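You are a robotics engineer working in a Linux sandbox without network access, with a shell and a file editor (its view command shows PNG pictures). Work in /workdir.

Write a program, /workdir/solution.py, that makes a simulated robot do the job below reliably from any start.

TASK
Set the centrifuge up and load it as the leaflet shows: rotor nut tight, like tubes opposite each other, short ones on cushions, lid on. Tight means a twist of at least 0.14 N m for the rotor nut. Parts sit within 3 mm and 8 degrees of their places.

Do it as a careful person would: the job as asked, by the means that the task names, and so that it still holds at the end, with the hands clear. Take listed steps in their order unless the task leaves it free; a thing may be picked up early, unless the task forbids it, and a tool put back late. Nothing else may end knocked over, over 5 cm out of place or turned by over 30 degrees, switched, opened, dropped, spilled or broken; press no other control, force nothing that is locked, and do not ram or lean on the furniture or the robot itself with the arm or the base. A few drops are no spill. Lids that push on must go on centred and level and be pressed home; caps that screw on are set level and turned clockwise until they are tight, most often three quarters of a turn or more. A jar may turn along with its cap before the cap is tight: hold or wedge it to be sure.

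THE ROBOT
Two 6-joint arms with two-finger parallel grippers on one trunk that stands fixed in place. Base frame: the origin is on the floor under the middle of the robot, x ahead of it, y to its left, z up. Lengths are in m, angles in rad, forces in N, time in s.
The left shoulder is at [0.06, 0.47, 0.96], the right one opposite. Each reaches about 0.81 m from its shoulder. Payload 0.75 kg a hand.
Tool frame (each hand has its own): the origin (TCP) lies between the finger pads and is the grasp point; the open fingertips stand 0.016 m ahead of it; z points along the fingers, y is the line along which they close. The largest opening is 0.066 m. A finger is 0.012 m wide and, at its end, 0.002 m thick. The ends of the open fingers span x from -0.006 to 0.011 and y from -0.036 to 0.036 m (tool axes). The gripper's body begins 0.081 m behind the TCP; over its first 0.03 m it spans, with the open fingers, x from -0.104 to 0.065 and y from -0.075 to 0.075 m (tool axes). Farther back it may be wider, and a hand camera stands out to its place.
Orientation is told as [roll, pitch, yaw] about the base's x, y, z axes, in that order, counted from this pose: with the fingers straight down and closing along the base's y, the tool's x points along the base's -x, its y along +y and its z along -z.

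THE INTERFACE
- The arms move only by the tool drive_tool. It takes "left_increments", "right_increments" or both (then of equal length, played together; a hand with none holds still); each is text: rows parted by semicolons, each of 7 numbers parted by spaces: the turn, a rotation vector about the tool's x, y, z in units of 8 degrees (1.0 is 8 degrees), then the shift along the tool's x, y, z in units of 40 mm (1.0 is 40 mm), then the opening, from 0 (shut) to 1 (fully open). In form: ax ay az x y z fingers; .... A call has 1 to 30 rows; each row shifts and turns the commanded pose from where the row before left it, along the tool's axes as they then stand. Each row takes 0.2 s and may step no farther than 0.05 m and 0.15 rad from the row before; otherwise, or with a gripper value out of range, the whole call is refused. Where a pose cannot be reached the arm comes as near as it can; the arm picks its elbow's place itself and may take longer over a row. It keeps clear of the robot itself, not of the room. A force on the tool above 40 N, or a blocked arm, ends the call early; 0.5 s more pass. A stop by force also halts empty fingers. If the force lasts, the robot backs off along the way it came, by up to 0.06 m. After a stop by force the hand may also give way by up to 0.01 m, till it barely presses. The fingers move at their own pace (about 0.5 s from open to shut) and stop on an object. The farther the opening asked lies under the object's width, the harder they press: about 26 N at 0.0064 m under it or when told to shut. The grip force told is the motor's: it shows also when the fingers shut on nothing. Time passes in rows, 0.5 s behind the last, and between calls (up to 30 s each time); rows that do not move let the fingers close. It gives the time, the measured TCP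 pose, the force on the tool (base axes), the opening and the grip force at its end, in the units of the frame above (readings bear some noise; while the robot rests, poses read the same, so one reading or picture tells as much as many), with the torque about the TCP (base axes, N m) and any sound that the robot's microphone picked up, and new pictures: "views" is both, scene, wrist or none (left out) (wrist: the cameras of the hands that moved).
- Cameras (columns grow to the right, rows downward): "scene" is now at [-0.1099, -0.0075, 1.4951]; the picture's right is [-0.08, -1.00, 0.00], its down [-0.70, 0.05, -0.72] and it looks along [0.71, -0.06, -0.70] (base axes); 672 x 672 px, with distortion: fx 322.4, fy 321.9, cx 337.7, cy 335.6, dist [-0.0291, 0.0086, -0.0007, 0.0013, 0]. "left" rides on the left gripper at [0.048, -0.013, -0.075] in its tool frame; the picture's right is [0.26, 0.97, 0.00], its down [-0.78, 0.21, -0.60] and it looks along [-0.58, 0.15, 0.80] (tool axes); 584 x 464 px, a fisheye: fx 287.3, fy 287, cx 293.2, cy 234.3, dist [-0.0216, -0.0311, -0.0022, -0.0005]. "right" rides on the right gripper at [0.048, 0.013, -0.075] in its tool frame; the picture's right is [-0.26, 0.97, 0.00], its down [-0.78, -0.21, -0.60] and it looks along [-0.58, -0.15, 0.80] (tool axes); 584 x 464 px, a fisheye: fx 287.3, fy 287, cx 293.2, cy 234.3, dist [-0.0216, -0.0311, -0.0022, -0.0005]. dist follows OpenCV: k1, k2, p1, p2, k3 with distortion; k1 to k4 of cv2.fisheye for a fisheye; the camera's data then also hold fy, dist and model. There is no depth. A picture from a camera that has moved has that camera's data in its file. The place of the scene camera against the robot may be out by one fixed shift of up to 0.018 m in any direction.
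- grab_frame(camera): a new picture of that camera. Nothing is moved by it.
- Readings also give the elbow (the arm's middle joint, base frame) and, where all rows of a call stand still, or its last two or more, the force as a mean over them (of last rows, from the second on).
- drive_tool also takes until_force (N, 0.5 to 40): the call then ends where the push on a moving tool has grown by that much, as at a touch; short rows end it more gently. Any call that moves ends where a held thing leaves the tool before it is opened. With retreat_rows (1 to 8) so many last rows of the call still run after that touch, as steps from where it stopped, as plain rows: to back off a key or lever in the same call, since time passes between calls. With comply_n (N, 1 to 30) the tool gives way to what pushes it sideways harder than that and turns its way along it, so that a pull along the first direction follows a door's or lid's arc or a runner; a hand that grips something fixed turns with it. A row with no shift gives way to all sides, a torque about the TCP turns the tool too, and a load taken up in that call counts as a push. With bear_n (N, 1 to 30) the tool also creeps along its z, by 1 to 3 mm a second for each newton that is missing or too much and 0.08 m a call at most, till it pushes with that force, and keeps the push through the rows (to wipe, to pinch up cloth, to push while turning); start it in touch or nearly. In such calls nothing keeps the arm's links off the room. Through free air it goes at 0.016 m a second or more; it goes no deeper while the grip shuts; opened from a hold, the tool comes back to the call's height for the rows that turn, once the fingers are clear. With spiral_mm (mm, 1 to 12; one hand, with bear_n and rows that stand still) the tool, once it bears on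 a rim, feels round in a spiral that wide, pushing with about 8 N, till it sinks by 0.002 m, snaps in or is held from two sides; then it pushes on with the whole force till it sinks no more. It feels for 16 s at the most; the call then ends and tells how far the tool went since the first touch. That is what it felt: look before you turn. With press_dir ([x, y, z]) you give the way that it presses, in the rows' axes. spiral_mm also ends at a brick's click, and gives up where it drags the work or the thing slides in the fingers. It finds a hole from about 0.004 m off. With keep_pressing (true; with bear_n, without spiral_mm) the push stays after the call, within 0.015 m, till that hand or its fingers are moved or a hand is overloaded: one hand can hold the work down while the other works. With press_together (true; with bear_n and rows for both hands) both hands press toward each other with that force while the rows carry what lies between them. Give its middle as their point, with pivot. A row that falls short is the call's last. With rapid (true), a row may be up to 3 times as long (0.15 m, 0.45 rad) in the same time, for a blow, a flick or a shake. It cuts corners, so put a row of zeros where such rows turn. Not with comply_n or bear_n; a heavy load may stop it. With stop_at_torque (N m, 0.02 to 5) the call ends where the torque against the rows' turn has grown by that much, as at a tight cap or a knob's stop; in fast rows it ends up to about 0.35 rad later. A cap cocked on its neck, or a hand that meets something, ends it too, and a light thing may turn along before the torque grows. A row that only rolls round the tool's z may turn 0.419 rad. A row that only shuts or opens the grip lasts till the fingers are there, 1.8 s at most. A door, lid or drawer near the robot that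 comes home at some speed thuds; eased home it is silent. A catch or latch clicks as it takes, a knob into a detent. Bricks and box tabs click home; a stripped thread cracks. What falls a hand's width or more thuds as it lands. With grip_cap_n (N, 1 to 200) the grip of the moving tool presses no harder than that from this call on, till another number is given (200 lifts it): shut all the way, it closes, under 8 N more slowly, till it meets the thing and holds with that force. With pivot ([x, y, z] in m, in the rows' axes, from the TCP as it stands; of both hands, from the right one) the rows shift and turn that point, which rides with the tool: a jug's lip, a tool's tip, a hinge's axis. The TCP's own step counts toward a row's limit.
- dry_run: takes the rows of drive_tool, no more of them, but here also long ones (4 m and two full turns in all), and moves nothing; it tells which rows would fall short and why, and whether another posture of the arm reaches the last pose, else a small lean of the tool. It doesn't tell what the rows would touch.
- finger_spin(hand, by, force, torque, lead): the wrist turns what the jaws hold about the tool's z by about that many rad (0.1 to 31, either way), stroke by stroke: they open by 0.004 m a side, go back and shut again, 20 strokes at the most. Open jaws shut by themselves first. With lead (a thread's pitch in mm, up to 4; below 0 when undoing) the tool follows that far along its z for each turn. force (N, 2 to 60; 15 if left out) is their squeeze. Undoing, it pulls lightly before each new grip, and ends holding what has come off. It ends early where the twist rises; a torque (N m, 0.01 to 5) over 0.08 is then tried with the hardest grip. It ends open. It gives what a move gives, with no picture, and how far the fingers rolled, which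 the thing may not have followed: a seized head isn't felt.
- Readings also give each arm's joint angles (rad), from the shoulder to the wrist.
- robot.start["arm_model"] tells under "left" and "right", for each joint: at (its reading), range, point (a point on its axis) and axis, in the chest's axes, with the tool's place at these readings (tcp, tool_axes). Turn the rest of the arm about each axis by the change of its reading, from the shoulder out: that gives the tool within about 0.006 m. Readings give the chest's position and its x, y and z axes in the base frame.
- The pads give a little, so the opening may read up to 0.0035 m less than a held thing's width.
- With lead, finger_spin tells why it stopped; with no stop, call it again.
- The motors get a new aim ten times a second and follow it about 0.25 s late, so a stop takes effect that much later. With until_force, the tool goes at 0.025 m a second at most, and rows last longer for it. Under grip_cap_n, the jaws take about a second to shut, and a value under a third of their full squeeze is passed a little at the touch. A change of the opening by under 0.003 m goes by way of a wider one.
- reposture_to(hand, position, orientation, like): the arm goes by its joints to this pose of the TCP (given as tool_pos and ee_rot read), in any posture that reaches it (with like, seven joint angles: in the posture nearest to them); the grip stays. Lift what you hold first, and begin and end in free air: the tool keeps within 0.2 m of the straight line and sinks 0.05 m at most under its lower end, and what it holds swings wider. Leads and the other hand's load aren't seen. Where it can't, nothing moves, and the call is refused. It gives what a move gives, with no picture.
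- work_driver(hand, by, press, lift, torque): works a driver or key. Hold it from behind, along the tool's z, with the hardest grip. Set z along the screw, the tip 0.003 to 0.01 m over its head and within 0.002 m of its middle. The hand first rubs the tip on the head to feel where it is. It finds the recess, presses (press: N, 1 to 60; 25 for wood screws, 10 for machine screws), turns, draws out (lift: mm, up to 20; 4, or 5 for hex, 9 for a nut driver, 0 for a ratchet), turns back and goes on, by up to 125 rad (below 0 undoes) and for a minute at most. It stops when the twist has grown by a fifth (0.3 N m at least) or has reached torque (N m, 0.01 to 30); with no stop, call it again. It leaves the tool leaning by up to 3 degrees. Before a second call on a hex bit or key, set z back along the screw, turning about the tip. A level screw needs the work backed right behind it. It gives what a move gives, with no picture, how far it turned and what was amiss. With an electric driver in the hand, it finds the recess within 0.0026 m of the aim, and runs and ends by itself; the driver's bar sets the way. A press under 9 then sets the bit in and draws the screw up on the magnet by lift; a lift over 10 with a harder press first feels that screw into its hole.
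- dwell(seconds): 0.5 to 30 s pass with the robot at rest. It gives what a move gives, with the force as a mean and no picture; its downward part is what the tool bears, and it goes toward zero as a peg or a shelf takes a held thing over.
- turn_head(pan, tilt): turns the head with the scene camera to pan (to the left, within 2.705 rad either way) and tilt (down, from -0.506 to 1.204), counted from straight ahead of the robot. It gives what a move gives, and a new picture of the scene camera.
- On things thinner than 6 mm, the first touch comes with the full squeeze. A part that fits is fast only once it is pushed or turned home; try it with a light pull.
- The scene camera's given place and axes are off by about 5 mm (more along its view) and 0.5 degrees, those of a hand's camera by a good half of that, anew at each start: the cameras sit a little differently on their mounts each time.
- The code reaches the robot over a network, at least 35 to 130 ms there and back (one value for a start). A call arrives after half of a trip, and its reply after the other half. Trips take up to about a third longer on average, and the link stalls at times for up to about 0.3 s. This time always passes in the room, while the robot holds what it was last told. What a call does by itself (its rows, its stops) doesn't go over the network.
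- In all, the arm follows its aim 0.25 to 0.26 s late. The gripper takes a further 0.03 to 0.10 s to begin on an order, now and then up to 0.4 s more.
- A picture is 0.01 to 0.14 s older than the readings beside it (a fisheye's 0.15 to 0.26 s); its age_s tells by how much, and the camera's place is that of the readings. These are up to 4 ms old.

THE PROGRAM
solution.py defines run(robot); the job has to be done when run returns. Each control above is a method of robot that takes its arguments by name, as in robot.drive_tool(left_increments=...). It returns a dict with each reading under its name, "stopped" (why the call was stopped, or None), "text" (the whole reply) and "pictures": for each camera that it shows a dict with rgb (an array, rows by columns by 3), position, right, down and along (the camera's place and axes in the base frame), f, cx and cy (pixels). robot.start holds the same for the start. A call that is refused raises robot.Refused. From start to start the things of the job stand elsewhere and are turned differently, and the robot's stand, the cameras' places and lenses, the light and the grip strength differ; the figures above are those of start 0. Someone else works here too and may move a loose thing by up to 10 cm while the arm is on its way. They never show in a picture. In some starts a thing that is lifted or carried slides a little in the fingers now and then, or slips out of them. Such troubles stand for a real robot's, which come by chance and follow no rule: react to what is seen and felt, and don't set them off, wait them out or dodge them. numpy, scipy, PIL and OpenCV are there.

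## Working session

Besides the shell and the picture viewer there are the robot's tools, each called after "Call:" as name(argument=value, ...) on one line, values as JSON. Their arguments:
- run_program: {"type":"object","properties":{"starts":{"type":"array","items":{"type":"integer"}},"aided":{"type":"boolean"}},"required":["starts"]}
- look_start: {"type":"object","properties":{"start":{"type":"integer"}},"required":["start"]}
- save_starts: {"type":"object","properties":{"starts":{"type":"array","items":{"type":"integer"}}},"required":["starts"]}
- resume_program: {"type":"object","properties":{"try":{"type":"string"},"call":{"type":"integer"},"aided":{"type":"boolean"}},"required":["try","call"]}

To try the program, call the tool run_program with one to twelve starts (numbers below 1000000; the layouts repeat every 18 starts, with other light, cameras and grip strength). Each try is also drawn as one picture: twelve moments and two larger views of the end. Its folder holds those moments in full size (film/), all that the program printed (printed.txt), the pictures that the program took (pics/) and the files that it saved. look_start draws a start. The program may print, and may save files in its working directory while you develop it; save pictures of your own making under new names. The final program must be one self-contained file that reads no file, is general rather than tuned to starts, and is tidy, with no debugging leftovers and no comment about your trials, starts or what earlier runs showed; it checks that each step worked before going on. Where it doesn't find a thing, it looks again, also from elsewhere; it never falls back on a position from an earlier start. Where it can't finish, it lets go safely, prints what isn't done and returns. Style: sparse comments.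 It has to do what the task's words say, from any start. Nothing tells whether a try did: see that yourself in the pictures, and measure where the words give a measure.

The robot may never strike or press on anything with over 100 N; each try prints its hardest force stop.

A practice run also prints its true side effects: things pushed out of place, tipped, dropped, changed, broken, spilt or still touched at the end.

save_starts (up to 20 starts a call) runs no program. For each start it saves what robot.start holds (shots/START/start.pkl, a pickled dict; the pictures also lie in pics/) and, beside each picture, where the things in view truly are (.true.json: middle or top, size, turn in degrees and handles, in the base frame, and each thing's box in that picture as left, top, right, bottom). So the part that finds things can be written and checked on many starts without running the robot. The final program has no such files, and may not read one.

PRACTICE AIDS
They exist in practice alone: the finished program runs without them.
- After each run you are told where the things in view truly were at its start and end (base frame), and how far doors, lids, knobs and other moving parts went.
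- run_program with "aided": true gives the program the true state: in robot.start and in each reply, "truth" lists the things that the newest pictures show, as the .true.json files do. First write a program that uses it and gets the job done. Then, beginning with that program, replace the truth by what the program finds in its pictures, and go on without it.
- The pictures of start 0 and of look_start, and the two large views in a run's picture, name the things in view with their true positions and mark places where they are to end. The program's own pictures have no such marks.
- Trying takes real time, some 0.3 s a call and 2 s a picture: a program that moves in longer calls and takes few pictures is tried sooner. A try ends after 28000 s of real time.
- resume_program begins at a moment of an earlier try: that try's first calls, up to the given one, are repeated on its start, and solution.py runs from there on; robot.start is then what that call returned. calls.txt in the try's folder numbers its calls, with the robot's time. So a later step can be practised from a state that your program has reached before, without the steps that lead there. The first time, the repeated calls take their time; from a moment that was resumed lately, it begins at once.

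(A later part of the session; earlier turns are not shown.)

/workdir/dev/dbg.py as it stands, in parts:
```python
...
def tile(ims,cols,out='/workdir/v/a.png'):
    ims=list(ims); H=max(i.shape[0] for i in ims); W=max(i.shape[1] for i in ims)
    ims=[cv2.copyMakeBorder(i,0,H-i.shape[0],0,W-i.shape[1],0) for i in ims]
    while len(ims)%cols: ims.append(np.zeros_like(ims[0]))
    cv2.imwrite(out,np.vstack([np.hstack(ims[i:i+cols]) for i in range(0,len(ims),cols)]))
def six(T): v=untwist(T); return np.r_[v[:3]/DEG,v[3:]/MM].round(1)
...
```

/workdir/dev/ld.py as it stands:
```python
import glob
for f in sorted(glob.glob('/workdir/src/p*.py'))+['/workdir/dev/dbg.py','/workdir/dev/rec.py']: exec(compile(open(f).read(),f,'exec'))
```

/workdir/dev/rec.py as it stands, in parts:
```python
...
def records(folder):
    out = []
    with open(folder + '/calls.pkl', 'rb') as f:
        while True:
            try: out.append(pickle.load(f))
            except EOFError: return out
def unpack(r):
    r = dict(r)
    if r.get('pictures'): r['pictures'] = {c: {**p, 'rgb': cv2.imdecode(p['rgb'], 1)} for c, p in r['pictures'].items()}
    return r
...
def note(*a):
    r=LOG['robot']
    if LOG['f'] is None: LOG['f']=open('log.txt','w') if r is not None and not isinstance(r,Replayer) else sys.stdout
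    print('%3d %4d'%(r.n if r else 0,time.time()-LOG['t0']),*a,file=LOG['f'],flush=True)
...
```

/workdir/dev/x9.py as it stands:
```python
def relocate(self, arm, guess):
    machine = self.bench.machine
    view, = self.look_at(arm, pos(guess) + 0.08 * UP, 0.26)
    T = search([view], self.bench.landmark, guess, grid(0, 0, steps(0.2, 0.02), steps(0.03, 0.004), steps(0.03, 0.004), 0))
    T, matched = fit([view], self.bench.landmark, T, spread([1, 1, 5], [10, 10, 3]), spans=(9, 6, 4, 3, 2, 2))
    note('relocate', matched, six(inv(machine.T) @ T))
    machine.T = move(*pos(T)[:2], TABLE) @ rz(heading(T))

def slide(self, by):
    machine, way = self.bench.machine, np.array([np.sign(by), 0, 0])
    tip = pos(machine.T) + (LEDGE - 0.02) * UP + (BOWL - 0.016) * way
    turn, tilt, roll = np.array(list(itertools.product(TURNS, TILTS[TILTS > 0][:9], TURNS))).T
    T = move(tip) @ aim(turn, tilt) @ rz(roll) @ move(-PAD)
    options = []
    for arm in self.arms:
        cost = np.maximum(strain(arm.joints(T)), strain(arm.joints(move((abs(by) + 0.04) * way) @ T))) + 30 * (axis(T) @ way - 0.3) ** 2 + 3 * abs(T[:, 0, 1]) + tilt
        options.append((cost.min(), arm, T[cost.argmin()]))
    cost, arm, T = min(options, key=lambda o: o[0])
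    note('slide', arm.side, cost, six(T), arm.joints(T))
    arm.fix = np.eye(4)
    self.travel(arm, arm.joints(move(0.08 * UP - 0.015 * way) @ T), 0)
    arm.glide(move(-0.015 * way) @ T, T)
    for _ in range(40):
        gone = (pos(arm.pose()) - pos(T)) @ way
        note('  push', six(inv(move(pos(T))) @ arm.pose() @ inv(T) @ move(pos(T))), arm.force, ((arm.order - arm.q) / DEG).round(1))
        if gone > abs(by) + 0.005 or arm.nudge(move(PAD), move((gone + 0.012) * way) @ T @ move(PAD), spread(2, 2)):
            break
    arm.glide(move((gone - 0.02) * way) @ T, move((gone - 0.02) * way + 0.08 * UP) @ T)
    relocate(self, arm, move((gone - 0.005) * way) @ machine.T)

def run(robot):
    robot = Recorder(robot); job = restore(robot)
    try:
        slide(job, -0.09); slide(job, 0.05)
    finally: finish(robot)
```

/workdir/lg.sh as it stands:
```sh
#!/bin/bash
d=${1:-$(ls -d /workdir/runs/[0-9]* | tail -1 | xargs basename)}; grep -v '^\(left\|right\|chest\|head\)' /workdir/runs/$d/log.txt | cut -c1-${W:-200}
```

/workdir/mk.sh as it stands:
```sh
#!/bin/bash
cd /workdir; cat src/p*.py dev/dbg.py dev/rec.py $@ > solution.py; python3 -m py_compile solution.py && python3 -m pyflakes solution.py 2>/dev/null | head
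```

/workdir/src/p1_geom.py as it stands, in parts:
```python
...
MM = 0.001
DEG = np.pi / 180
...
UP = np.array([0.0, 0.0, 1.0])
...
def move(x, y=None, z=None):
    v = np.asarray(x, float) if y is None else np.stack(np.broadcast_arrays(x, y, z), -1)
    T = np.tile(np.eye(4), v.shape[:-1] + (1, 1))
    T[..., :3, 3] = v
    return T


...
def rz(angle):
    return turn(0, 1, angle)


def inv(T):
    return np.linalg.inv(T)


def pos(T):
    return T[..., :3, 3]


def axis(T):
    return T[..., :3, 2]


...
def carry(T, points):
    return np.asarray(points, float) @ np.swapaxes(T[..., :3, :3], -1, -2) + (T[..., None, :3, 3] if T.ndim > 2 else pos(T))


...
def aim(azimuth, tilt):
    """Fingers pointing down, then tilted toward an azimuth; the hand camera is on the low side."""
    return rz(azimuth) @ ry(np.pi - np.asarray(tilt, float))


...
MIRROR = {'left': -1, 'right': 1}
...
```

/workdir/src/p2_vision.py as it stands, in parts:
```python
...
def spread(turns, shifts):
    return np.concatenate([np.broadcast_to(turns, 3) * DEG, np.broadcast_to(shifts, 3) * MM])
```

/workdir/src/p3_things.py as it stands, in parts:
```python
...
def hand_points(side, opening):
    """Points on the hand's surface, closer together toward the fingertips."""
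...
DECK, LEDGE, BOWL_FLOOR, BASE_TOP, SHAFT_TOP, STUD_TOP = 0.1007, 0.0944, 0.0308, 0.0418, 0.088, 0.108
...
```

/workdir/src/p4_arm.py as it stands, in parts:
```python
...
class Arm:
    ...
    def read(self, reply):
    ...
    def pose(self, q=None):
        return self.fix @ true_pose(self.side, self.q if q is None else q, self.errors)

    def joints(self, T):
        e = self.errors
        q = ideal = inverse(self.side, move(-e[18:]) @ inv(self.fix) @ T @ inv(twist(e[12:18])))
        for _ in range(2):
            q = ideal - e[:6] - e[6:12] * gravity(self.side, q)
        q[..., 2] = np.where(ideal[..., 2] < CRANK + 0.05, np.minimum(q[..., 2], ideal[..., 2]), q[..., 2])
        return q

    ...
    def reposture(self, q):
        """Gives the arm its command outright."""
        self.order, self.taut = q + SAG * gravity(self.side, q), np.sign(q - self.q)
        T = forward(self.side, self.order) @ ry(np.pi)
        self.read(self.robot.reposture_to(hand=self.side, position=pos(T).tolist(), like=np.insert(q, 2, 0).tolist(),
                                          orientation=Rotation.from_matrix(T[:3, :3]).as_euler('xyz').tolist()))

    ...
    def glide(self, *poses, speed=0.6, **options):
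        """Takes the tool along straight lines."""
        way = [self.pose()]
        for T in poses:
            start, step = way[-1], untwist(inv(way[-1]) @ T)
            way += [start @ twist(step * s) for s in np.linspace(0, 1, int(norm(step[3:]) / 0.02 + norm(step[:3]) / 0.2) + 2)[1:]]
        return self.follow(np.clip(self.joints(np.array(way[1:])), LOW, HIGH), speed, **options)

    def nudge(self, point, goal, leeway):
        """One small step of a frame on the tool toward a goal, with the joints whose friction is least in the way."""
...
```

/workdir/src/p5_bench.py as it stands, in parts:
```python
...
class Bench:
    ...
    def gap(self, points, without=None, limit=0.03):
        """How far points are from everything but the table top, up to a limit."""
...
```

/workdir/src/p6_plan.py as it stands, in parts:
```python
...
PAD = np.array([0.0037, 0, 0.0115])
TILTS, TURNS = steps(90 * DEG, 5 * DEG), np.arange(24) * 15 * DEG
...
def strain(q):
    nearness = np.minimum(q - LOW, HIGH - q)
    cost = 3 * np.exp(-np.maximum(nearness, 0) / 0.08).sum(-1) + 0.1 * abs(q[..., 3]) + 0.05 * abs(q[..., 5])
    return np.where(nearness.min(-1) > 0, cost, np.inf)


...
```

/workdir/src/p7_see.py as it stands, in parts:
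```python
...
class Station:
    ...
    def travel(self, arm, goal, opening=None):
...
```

Call:
resume_program(try="021_start15", call=58, aided=true)

```text
start 15: the program ran to its end; ended at 184 s after 25 calls; force stops 1, the hardest at 42 N; side effects: none; picture: runs/022_start15/film.png
truly, at the start (base frame, m): centrifuge middle [0.435, -0.025, 0.794], turned -90.0 degrees; rotor middle [0.372, 0.443, 0.763], turned 87.0 degrees; tube sleeve middle [0.531, 0.208, 0.777], turned -44.0 degrees; yellow-capped tube middle [0.561, -0.251, 0.785], turned -94.0 degrees; tube sleeve middle [0.626, 0.262, 0.773], turned -144.0 degrees; purple-capped tube middle [0.553, -0.37, 0.785], turned -94.0 degrees; tube sleeve middle [0.704, 0.32, 0.773], turned -127.0 degrees; tube cushion middle [0.652, 0.351, 0.75], turned 92.0 degrees; short green-capped tube middle [0.642, -0.108, 0.771], turned -151.0 degrees; tube sleeve middle [0.627, 0.086, 0.773], turned 40.0 degrees; yellow-capped tube middle [0.556, -0.33, 0.785], turned -94.0 degrees; tube sleeve middle [0.485, 0.238, 0.777], turned -98.0 degrees; purple-capped tube middle [0.559, -0.291, 0.785], turned -94.0 degrees; tube sleeve middle [0.363, 0.145, 0.777], turned 69.0 degrees; tube cushion middle [0.311, 0.163, 0.754], turned 154.0 degrees; short green-capped tube middle [0.637, -0.349, 0.771], turned 9.0 degrees
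truly, at the end (base frame, m): centrifuge middle [0.423, -0.026, 0.794], turned -90.0 degrees; damper ring middle [0.621, -0.03, 0.745], turned -21.0 degrees; rotor middle [0.372, 0.443, 0.763], turned 87.0 degrees; tube sleeve middle [0.531, 0.208, 0.777], turned -44.0 degrees; yellow-capped tube middle [0.561, -0.251, 0.785], turned -94.0 degrees; tube sleeve middle [0.626, 0.262, 0.773], turned -144.0 degrees; purple-capped tube middle [0.553, -0.37, 0.785], turned -94.0 degrees; tube sleeve middle [0.704, 0.32, 0.773], turned -127.0 degrees; tube cushion middle [0.652, 0.351, 0.75], turned 92.0 degrees; short green-capped tube middle [0.642, -0.108, 0.771], turned -151.0 degrees; tube sleeve middle [0.627, 0.086, 0.773], turned 40.0 degrees; yellow-capped tube middle [0.556, -0.33, 0.785], turned -94.0 degrees; tube sleeve middle [0.485, 0.238, 0.777], turned -98.0 degrees; purple-capped tube middle [0.559, -0.291, 0.785], turned -94.0 degrees; tube sleeve middle [0.363, 0.145, 0.777], turned 69.0 degrees; tube cushion middle [0.311, 0.163, 0.754], turned 154.0 degrees
```

```bash
cd /workdir; ./lg.sh; cat $(ls -d runs/0* | tail -1)/printed.txt | tail
```

```text
 60    1 slide right 0.5977315839208882 [  -0.  -165.4   -5.6  388.3  -28.6  824.6] [0.83 0.95 0.86 0.29 1.45 0.79]
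 62    6   push [-0.2  0.4  0.2 -0.9 -0.2 -3.4] [ 7.   6.8 -1.2] [ 0.2 -3.1  0.3  0.1 -0.3  0.3]
 63    7   push [ -0.5   0.7   0.2 -10.2  -0.2  -0.3] [ 5.9  7.5 -1.1] [ 0.3 -2.7 -0.4  0.1  0.3  0.3]
 64    8   push [ -0.9   0.4  -0.2 -10.6  -1.5   2.1] [11.7  6.1 -2.1] [ 1.  -3.   0.6  0.6  0.2  0. ]
 65    9   push [ -1.4   0.1  -0.1 -11.1  -4.7   3.7] [18.7  6.6 -2.1] [ 1.8 -2.5  0.6  1.4  0.5  0.1]
 66   10   push [ -1.4  -0.1  -0.4 -11.2  -5.4   3.8] [22.   5.6 -1.2] [ 2.6 -2.2  0.8  2.1  0.4  0. ]
 67   11   push [ -1.2  -0.4  -0.8 -11.4  -5.9   2.6] [26.2  5.5 -0.5] [ 3.5 -1.8  0.5  2.9  1.  -0.2]
 68   12   push [ -1.3   0.1  -0.7 -14.   -6.7  -0.3] [27.7  5.  -0.7] [ 4.4 -1.8  0.5  3.3  0.9 -0.1]
 69   13   push [ -0.6   1.   -0.7 -17.7  -3.6   0.4] [27.4  3.3 -1.1] [ 5.3 -1.7  0.6  2.9  1.  -0. ]
 70   14   push [ -0.8   1.2  -0.7 -19.   -4.1  -0.2] [26.7  3.6 -0.4] [ 6.2 -1.7  0.5  2.8  1.6 -0.1]
 71   15   push [ -1.4   2.1  -0.6 -22.4  -6.2   0.9] [22.4 -5.3 -1.8] [ 7.3 -1.7  0.7  2.6  0.9 -0.1]
 72   17 stopped right stopped in row 1 (right hand): the arm was blocked (hand on something outside); the commanded pose is now the measured one
 75   23 relocate 1.0 [  0.4  -0.1  -0.5 -10.7  -0.    0.3]
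 75   24 slide right 2.2574935888171126 [ 19.9 151.1  58.3 532.4 -36.2 823.2] [0.65 0.79 1.35 0.89 0.36 0.2 ]
 77   28   push [ 2.  -0.3 -0.2 -2.4  8.4 20.1] [-6.4 -2.1  5.1] [-0.8  1.3 -0.8 -1.6 -0.1 -0. ]
 78   29   push [ 2.6 -0.5 -0.5  3.6 11.7 19.9] [-12.6  -1.3  16.4] [-1.6  2.5 -0.4 -2.2 -0.3 -1.2]
 79   30   push [ 2.7 -0.6 -0.2  6.3 13.8 19.7] [-19.8   1.2  23.9] [-2.7  3.9 -0.1 -2.7 -0.8 -2.1]
 80   31 stopped right stopped in row 1 (right hand): the force on the tool passed its limit at 42 N (the readings are from after the stop); the commanded pose is now the measured one
 83   37 relocate 1.0 [ 0.4 -0.  -0.  -0.9  0.5 -0.1]
 83   37 end: 83 calls 2 pics, 38 s, 35 s waiting
```

```bash
cd /workdir; python3 - <<'EOF'
p='dev/x9.py'; s=open(p).read()
a=s.index('def slide'); b=s.index('def run')
s=s[:a]+'''def slide(self, by):
    machine, way = self.bench.machine, np.array([np.sign(by), 0, 0])
    turn, tilt, roll = np.array(list(itertools.product(TURNS, np.arange(5, 35, 5) * DEG, TURNS))).T
    starts = []
    for arm in self.arms:
        side = np.array([0, -MIRROR[arm.side], 0])
        T = move(pos(machine.T) + (LEDGE - 0.018) * UP + 0.035 * way + 0.05 * side) @ aim(turn, tilt) @ rz(roll) @ move(-PAD)
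        P = hand_points(arm.side, 0)
        across = ((carry(T, P) - pos(machine.T)) @ side).min(1)
        cost = (self.planner.cost(arm, [T], 0) + strain(arm.joints(move((abs(by) + 0.04) * way) @ T))
                + 20 * (axis(T) @ way - 0.2) ** 2 + tilt + 300 * np.maximum(0.03 - across, 0))
        T, free = T[cost.argmin()], np.arange(0, 0.06, MM)
        free = free[np.argmax(self.bench.gap(carry(move(free[:, None] * way) @ T, P)).min(1) < 0)]
        note('slide', arm.side, cost.min(), six(T), arm.joints(T), free)
        arm.fix = np.eye(4)
        self.travel(arm, arm.joints(move(0.09 * UP) @ T), 0)
        starts.append((T, move(free * way) @ T))
    for arm, (T, touch) in zip(self.arms, starts):
        arm.glide(T, touch)
    for _ in range(40):
        gone = [(pos(arm.pose()) - pos(touch)) @ way for arm, (_, touch) in zip(self.arms, starts)]
        for arm, (_, T) in zip(self.arms, starts): note('  push', six(inv(move(pos(T))) @ arm.pose() @ inv(T) @ move(pos(T))), arm.force, ((arm.order - arm.q) / DEG).round(1))
        if np.mean(gone) > abs(by) or any(arm.nudge(move(PAD), move((np.mean(gone) + 0.008) * way) @ touch @ move(PAD), spread(2, 2))
                                          for arm, (_, touch) in zip(self.arms, starts)):
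            break
    for arm, (T, _) in zip(self.arms, starts):
        arm.glide(move(np.mean(gone) * way) @ T, move(np.mean(gone) * way + 0.09 * UP) @ T)
    relocate(self, arm, move(np.mean(gone) * way) @ machine.T)

'''+s[b:]
open(p,'w').write(s)
EOF
./mk.sh dev/x9.py
```

```text
(no output)
```

Call:
resume_program(try="021_start15", call=58, aided=true)

```text
start 15: the program ran to its end; ended at 238 s after 46 calls; force stops 2, the hardest at 40 N; side effects: none; picture: runs/023_start15/film.png
truly, at the start (base frame, m): centrifuge middle [0.435, -0.025, 0.794], turned -90.0 degrees; rotor middle [0.372, 0.443, 0.763], turned 87.0 degrees; tube sleeve middle [0.531, 0.208, 0.777], turned -44.0 degrees; yellow-capped tube middle [0.561, -0.251, 0.785], turned -94.0 degrees; tube sleeve middle [0.626, 0.262, 0.773], turned -144.0 degrees; purple-capped tube middle [0.553, -0.37, 0.785], turned -94.0 degrees; tube sleeve middle [0.704, 0.32, 0.773], turned -127.0 degrees; tube cushion middle [0.652, 0.351, 0.75], turned 92.0 degrees; short green-capped tube middle [0.642, -0.108, 0.771], turned -151.0 degrees; tube sleeve middle [0.627, 0.086, 0.773], turned 40.0 degrees; yellow-capped tube middle [0.556, -0.33, 0.785], turned -94.0 degrees; tube sleeve middle [0.485, 0.238, 0.777], turned -98.0 degrees; purple-capped tube middle [0.559, -0.291, 0.785], turned -94.0 degrees; tube sleeve middle [0.363, 0.145, 0.777], turned 69.0 degrees; tube cushion middle [0.311, 0.163, 0.754], turned 154.0 degrees; short green-capped tube middle [0.637, -0.349, 0.771], turned 9.0 degrees
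truly, at the end (base frame, m): centrifuge middle [0.412, -0.026, 0.794], turned -89.0 degrees; rotor middle [0.372, 0.443, 0.763], turned 87.0 degrees; tube sleeve middle [0.531, 0.208, 0.777], turned -44.0 degrees; yellow-capped tube middle [0.561, -0.251, 0.785], turned -94.0 degrees; tube sleeve middle [0.626, 0.262, 0.773], turned -144.0 degrees; purple-capped tube middle [0.553, -0.37, 0.785], turned -94.0 degrees; tube sleeve middle [0.704, 0.32, 0.773], turned -127.0 degrees; tube cushion middle [0.652, 0.351, 0.75], turned 92.0 degrees; short green-capped tube middle [0.642, -0.108, 0.771], turned -151.0 degrees; tube sleeve middle [0.627, 0.086, 0.773], turned 40.0 degrees; yellow-capped tube middle [0.556, -0.33, 0.785], turned -94.0 degrees; tube sleeve middle [0.485, 0.238, 0.777], turned -98.0 degrees; purple-capped tube middle [0.559, -0.291, 0.785], turned -94.0 degrees; tube sleeve middle [0.363, 0.145, 0.777], turned 69.0 degrees; tube cushion middle [0.311, 0.163, 0.754], turned 154.0 degrees; short green-capped tube middle [0.637, -0.349, 0.771], turned 9.0 degrees
```

```bash
cd /workdir; ./lg.sh; cat $(ls -d runs/0* | tail -1)/printed.txt | tail
```

```text
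 60    2 slide left 1.2698753505218099 [134.2 -77.5  -0.  428.3  29.4 826. ] [0.71 0.86 1.06 0.5  1.19 2.6 ] 0.029
 61    9 slide right 1.144635859150438 [-134.2  -77.5   -0.   428.3  -85.1  826. ] [0.64 0.73 1.32 0.54 1.08 2.5 ] 0.029
 64   18   push [-0.3 -0.4  0.4  3.9  0.4  0.5] [ 9.  -4.9 -1.1] [ 0.5 -2.6  0.3  0.3  0.2 -0.1]
 64   18   push [ 0.4 -0.5 -0.2  2.5 -0.1  3. ] [ 7.4  5.3 -1.4] [ 0.4 -2.1  0.1  0.2  0.1  0. ]
 66   20   push [-0.5 -0.4  0.4  0.4  0.2  3.9] [11.5 -9.2 -0.4] [ 0.8 -2.3  0.3  0.   0.5 -0. ]
 66   20   push [ 0.5 -0.7 -0.5  0.7  0.3  4.5] [11.6  7.1 -0.5] [ 0.6 -1.7  0.2  0.2  0.6 -0.1]
 68   21   push [-0.5 -0.4  0.5 -0.5  0.2  4.5] [14.3 -7.8  0.4] [ 1.2 -2.1  0.7  0.1  0.8 -0.2]
 68   21   push [ 0.7 -0.6 -0.5 -0.5  0.6  5.1] [15.7  8.6  0.9] [ 1.  -1.5  0.7 -0.1  0.8  0. ]
 70   23   push [-0.7 -0.7  0.7 -2.1  0.5  5. ] [ 9.8 -4.2  0.4] [ 1.6 -1.5  0.5 -0.1  1.6 -0. ]
 70   23   push [ 0.5 -0.4 -0.7 -3.7  1.1  5.7] [17.8 10.3  2. ] [ 1.2 -1.2  1.  -0.1  0.9 -0.5]
 72   25   push [-0.4 -0.4  0.1 -6.4  0.4  5.9] [ 20.8 -12.    2.1] [ 1.8 -1.2  1.   0.1  1.1 -0. ]
 72   25   push [ 0.7 -0.6 -0.3 -7.8  0.9  6. ] [19.3 13.   4.5] [ 1.2 -0.6  0.9 -0.3  1.3 -0.2]
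 74   27   push [ -0.4  -0.4   0.  -10.6  -0.    6.3] [ 22.5 -11.1   6.3] [ 2.  -0.7  1.   0.   1.3  0.1]
 74   27   push [  0.8  -0.8  -0.5 -10.    1.2   6.4] [16.8 12.5  0.4] [ 1.5 -0.1  1.  -0.5  1.5 -0.2]
 76   29   push [ -0.5  -0.3   0.1 -13.6   0.1   6.2] [20.7 -9.1  8.3] [ 2.3 -0.3  1.2 -0.1  1.3  0.2]
 76   29   push [  0.7  -0.8  -0.4 -13.4   1.2   6.6] [22.4 10.7  9.7] [ 1.7  0.3  1.4 -0.6  1.5 -0.2]
 78   30   push [ -0.5  -0.4   0.2 -16.3  -0.    6.5] [ 24.9 -11.9   9.8] [ 2.6  0.2  1.3 -0.2  1.4  0.2]
 78   31   push [  0.6  -0.7  -0.2 -16.7   0.9   6.4] [23.5 11.7 11.9] [ 1.9  0.7  1.9 -0.6  1.3 -0.2]
 80   32   push [ -0.2  -0.3   0.2 -20.   -0.1   6.6] [ 26.4 -11.3  12.4] [ 2.8  0.7  1.5  0.   1.4 -0. ]
 80   32   push [  0.5  -0.7  -0.4 -20.    0.8   6.5] [25.  14.  16.3] [ 2.   1.4  1.8 -0.6  1.8 -0.5]
 82   34   push [ -0.5  -0.5   0.5 -22.1  -0.2   6.8] [26.8 -6.8 17.3] [ 3.2  1.4  1.2 -0.2  2.1 -0.1]
 82   34   push [  0.4  -0.5  -0.3 -21.1   0.8   6.5] [27.3 11.2 19.8] [ 2.4  1.7  2.4 -0.6  1.7 -0.5]
 84   36 stopped right stopped in row 1 (right hand): the force on the tool passed its limit at 40 N (the readings are from after the stop); the commanded pose is now the measured one
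 89   49 relocate 1.0 [  0.5  -0.2  -0.  -20.9   0.7   0.4]
 89   51 slide left 1.4685421008462674 [129.9 -99.6  40.5 473.3  30.9 824.6] [0.75 0.72 1.36 0.3  0.58 2.36] 0.019
 91   60 slide right 1.1419698891983299 [-142.5  -82.3  -31.6  472.8  -84.4  825.3] [0.69 0.64 1.49 0.31 0.6  2.6 ] 0.023
 94   70   push [-4.8 -4.3  4.6 40.8 16.1 48.8] [-4.8  3.7  0.4] [ 3.4  2.9  0.5 -1.   1.9 -0.1]
 94   70   push [ 0.9 -0.4 -0.3  1.6  1.5 11.9] [-4.8 -3.1  0.4] [-0.1  0.8 -0.5 -0.2 -0.3 -0.3]
 96   72   push [-3.5 -4.   2.5 41.7  5.1 31.4] [-6.6  9.4 13.9] [ 4.4  4.3  2.2 -0.6  1.2 -0.5]
 96   72   push [ 1.5 -1.6 -0.1 15.9  8.7 10.2] [-15.3  -4.2   9. ] [-1.2  1.7 -0.7 -0.5 -1.  -0.6]
 98   74   push [-3.3 -4.5  1.7 44.4 -0.3 31.3] [-9.1 14.7 24.1] [ 4.7  6.3  2.8 -0.   1.3 -1. ]
 98   74   push [ 2.5 -2.2  0.2 23.4 15.5 10.2] [-24.2  -3.3  17. ] [-2.6  2.4 -0.5 -1.7 -1.1 -0.3]
 99   75 stopped left stopped in row 1 (left hand): the force on the tool passed its limit at 40 N (the readings are from after the stop); the commanded pose is now the measured one
104   88 relocate 1.0 [ 0.4 -0.3  0.  -0.1 -0.   0.3]
104   88 end: 104 calls 2 pics, 89 s, 78 s waiting
```

```bash
cd /workdir; python3 - <<'EOF'
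p='dev/x9.py'; s=open(p).read()
s=s.replace('''        if np.mean(gone) > abs(by) or any(arm.nudge(move(PAD), move((np.mean(gone) + 0.008) * way) @ touch @ move(PAD), spread(2, 2))
                                          for arm, (_, touch) in zip(self.arms, starts)):
            break
''','''        if np.mean(gone) > abs(by) or any(arm.nudge(move(PAD), move((np.mean(gone) + 0.009) * way + UP * (arm.pose()[2, 3] - touch[2, 3] + 0.0005 * arm.force[2] * (arm.force[2] > 0))) @ touch @ move(PAD), spread(2, 2))
                                          for arm, (_, touch) in zip(self.arms, starts)):
            break
''').replace("(LEDGE - 0.018)","(LEDGE - 0.022)").replace("0.035 * way","0.03 * way")
s=s.replace("        arm.fix = np.eye(4)\n","        arm.fix = np.eye(4)\n        arm.reposture(arm.q)\n")
open(p,'w').write(s)
EOF
./mk.sh dev/x9.py
```

```text
(no output)
```

Call:
resume_program(try="021_start15", call=58, aided=true)

```text
start 15: the program ran to its end; ended at 263 s after 81 calls; force stops 0; side effects: none; picture: runs/024_start15/film.png
truly, at the start (base frame, m): centrifuge middle [0.435, -0.025, 0.794], turned -90.0 degrees; rotor middle [0.372, 0.443, 0.763], turned 87.0 degrees; tube sleeve middle [0.531, 0.208, 0.777], turned -44.0 degrees; yellow-capped tube middle [0.561, -0.251, 0.785], turned -94.0 degrees; tube sleeve middle [0.626, 0.262, 0.773], turned -144.0 degrees; purple-capped tube middle [0.553, -0.37, 0.785], turned -94.0 degrees; tube sleeve middle [0.704, 0.32, 0.773], turned -127.0 degrees; tube cushion middle [0.652, 0.351, 0.75], turned 92.0 degrees; short green-capped tube middle [0.642, -0.108, 0.771], turned -151.0 degrees; tube sleeve middle [0.627, 0.086, 0.773], turned 40.0 degrees; yellow-capped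 tube middle [0.556, -0.33, 0.785], turned -94.0 degrees; tube sleeve middle [0.485, 0.238, 0.777], turned -98.0 degrees; purple-capped tube middle [0.559, -0.291, 0.785], turned -94.0 degrees; tube sleeve middle [0.363, 0.145, 0.777], turned 69.0 degrees; tube cushion middle [0.311, 0.163, 0.754], turned 154.0 degrees; short green-capped tube middle [0.637, -0.349, 0.771], turned 9.0 degrees
truly, at the end (base frame, m): centrifuge middle [0.389, -0.025, 0.794], turned -89.0 degrees; damper ring middle [0.621, -0.03, 0.745], turned -21.0 degrees; rotor middle [0.372, 0.443, 0.763], turned 87.0 degrees; tube sleeve middle [0.531, 0.208, 0.777], turned -44.0 degrees; yellow-capped tube middle [0.561, -0.251, 0.785], turned -94.0 degrees; tube sleeve middle [0.626, 0.262, 0.773], turned -144.0 degrees; purple-capped tube middle [0.553, -0.37, 0.785], turned -94.0 degrees; tube sleeve middle [0.704, 0.32, 0.773], turned -127.0 degrees; tube cushion middle [0.652, 0.351, 0.75], turned 92.0 degrees; short green-capped tube middle [0.642, -0.108, 0.771], turned -151.0 degrees; tube sleeve middle [0.627, 0.086, 0.773], turned 40.0 degrees; yellow-capped tube middle [0.556, -0.33, 0.785], turned -94.0 degrees; tube sleeve middle [0.485, 0.238, 0.777], turned -98.0 degrees; purple-capped tube middle [0.559, -0.291, 0.785], turned -94.0 degrees; tube sleeve middle [0.363, 0.145, 0.777], turned 69.0 degrees; tube cushion middle [0.311, 0.163, 0.754], turned 154.0 degrees
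```

```bash
cd /workdir; ./lg.sh | awk '!/push/ || (NR%4<2)' | cut -c1-130; cat $(ls -d runs/0* | tail -1)/printed.txt | tail
```

```text
 60    2 slide left 1.5355895824337078 [134.2 -77.5  -0.  433.3  29.4 822. ] [0.71 0.88 1.03 0.5  1.19 2.59] 0.027
 62   10 slide right 1.4018105929093565 [-134.2  -77.5   -0.   433.3  -85.1  822. ] [0.63 0.75 1.29 0.54 1.09 2.49] 0.027
 66   20   push [ 0.5 -0.5  0.2  2.4  0.5  3.3] [ 6.8  5.2 -0.8] [ 0.4 -2.3  0.3  0.  -0.2  0.5]
 68   22   push [-0.3 -0.2  0.1 -3.7 -0.9  3.6] [ 7.7 -4.9 -1. ] [ 0.3 -2.2  0.1  0.2  0.4  0.3]
 70   23   push [ 0.6 -0.  -0.7 -5.6  0.5  7.5] [12.6  9.9 -1. ] [ 0.8 -1.9  0.5 -0.4  0.9  0.3]
 72   26   push [-0.4  0.   0.7 -8.3 -0.2  8.6] [ 19.1 -15.4  -1.1] [ 1.1 -2.   0.5 -0.3  1.4 -0.1]
 74   28   push [  0.    0.3   0.  -16.5   0.9  10.8] [19.  14.9 -2.2] [ 1.  -1.8  0.8 -0.5  1.1 -0.1]
 76   30   push [  0.4   0.4  -0.6 -20.3   0.2  11.2] [ 19.2 -14.5  -0.5] [ 1.4 -1.9  0.9 -0.   1.4  0. ]
 78   32   push [ -0.4   0.7   0.7 -29.2   0.9  13. ] [16.  12.7  0.1] [ 0.8 -1.4  0.6 -0.4  1.4 -0.1]
 80   34   push [  0.7   1.3  -0.9 -33.9   0.2  12.9] [ 18.9 -12.1   2.4] [ 1.8 -1.7  0.8 -0.2  1.3  0.4]
 82   36   push [ -0.7   1.3   0.8 -41.    0.7  14.6] [17.4 13.8  0. ] [ 0.9 -1.6  1.2 -0.5  1.  -0.1]
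 84   38   push [  1.    1.   -1.1 -47.5  -0.5  14.7] [ 18.7 -12.8  -0.9] [ 1.7 -1.6  0.7  0.   1.3  0.4]
 86   41   push [ -0.6   1.1   0.8 -54.   -0.6  16.2] [17.2 13.2  0.2] [ 1.1 -1.3  0.9 -0.7  1.2  0.2]
 88   43   push [  1.1   1.4  -0.9 -61.3  -1.3  16.4] [ 19.2 -14.4  -0.5] [ 1.7 -1.8  1.3 -0.1  0.8  0.2]
 90   45   push [ -0.6   1.    0.8 -69.   -0.3  17.7] [16.8 12.9  1.3] [ 1.1 -0.9  0.5 -0.6  1.6  0.5]
 92   47   push [  1.3   1.2  -1.  -75.9  -1.   17.6] [ 17.9 -15.7  -0.4] [ 1.5 -1.8  1.4  0.1  0.9 -0. ]
 94   49   push [ -1.    1.2   0.9 -80.9   0.2  18.2] [16.5 11.8  1.6] [ 1.3 -1.3  1.3 -0.1  0.9 -0. ]
 96   51   push [  1.1   1.   -1.  -88.3  -0.4  17.8] [ 18.3 -16.2   0.8] [ 1.5 -1.9  1.5  0.2  1.1  0.3]
 98   54   push [ -0.8   1.3   1.1 -98.4   0.4  18.8] [16.2 12.1  1. ] [ 1.1 -1.3  1.  -0.4  0.9  0.4]
103   69 relocate 1.0 [  0.4  -0.1   0.  -83.4   2.8   0.6]
103   71 slide left 1.9719210262939932 [ 118.  -118.    43.2  406.7   33.1  820.8] [0.85 0.6  1.62 0.27 0.44 2.19] 0.023
106   83 slide right 2.183751278029966 [-118.  -118.   -43.2  406.7  -83.5  820.8] [0.77 0.5  1.81 0.45 0.34 2.  ] 0.023
110   93   push [-0.3  0.2 -0.  -3.5 -3.   2.2] [-5.6  3.8  3.5] [-0.6 -0.  -0.8 -0.1 -0.  -0.4]
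110   93   push [-0.   0.2  0.4 -3.3  3.7  1.4] [-6.8 -2.1  3.2] [-0.7 -0.1 -0.5  0.4 -0.3 -0.5]
114   98   push [-0.4 -0.3 -0.6  1.4 -4.   4.7] [-10.5   0.5   4.5] [-1.7  0.1 -1.  -0.9 -0.1  0.2]
114   98   push [0.6 0.3 0.3 0.5 4.7 3.6] [-13.1   4.4   3.4] [-2.  -0.1 -0.7 -0.8 -0.6  0. ]
118  101   push [-0.6 -0.3 -0.2  6.8 -4.6  8.2] [-14.5  -5.4   4.3] [-2.8  0.  -0.8 -1.1 -0.2 -0. ]
118  101   push [ 0.8 -0.4  0.6  7.   4.8  7.3] [-19.5   4.3   7.4] [-3.3  0.1 -1.  -1.6 -0.5  0.7]
122  106   push [-0.6 -0.4  0.1 15.9 -3.1 12.2] [-17.2 -11.7   2.2] [-3.6 -0.1 -0.5 -1.2 -0.3 -0.2]
122  106   push [ 0.7 -0.8  0.3 16.1  2.7 12.5] [-18.2   8.9   4.5] [-4.2  0.1 -1.  -1.1 -0.3  0.1]
126  110   push [-0.5 -0.9  0.  24.6 -3.3 13. ] [-17.9  -5.2   2.3] [-4.6 -0.2 -0.6 -1.1 -0.2 -0.1]
126  110   push [ 0.7 -0.6 -0.  26.3  1.4 14.1] [-20.2   7.5   4.5] [-4.7 -0.2 -0.7 -1.1 -0.6  0.1]
130  114   push [-0.8 -1.2  0.4 35.7 -1.  17.3] [-21.2  -4.9   6.7] [-5.1  0.3 -1.1 -1.4  0.   0.2]
130  114   push [ 0.8 -0.8 -0.6 38.6 -2.1 19.4] [-18.5   8.4   0.1] [-4.6 -0.2 -1.2 -1.2 -0.3 -0.3]
134  119   push [-0.9 -1.3  0.9 54.1  1.2 23. ] [-20.6  -2.9   6.4] [-5.   0.2 -0.5 -1.4 -0.8  0.1]
134  119   push [ 0.9 -1.2 -1.2 58.1 -5.5 25.2] [-15.4   5.1   1.3] [-3.4  0.1 -0.8 -0.8 -0.9 -0.5]
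139  132 relocate 1.0 [ 0.4 -0.1 -0.  39.  -1.4  0.5]
139  132 end: 139 calls 2 pics, 132 s, 120 s waiting
```

```bash
cd /workdir; cat > dev/k2.py <<'EOF'
exec(open('/workdir/dev/ld.py').read())
seen={}
ims=[]
for f in sorted(glob.glob('/workdir/runs/021_*')):
    R=records(f)
    for n,kw,r in R:
        for t in r.get('truth') or []:
            seen.setdefault(t['name'],t['size'])
        if r.get('pictures') and n=='grab_frame' and len(ims)<400:
            c=kw['camera']
            for t in r.get('truth') or []:
                if t['name']=='tube cushion' and 'box' in t: ims.append((t['box'][2]-t['box'][0],f,r,c,t['box']))
print(seen)
ims.sort(key=lambda x:-x[0]); out=[]
for w,f,r,c,b in ims[:12]:
    im=unpack(r)['pictures'][c]['rgb'][...,::-1]; x,y=int((b[0]+b[2])/2),int((b[1]+b[3])/2)
    im=cv2.copyMakeBorder(im,30,30,30,30,0)[y:y+60,x:x+60]; out.append(cv2.resize((255*(im[::-1,::-1]/255.)**0.55).astype(np.uint8),(240,240),interpolation=cv2.INTER_CUBIC))
print(len(ims)); 
if out: tile(out,6)
EOF
python3 dev/k2.py; ls v pics
```

```text
{'centrifuge': [0.24, 0.29, 0.108], 'damper ring': [0.036, 0.036, 0.01], 'rotor': [0.152, 0.171, 0.046], 'tube sleeve': [0.024, 0.022, 0.066], 'yellow-capped tube': [0.016, 0.016, 0.083], 'purple-capped tube': [0.016, 0.016, 0.083], 'tube cushion': [0.013, 0.013, 0.02], 'short green-capped tube': [0.016, 0.016, 0.063], 'centrifuge lid': [0.207, 0.207, 0.06]}
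0
pics:

v:
a.png
b.png
m0.png
m1.png
```

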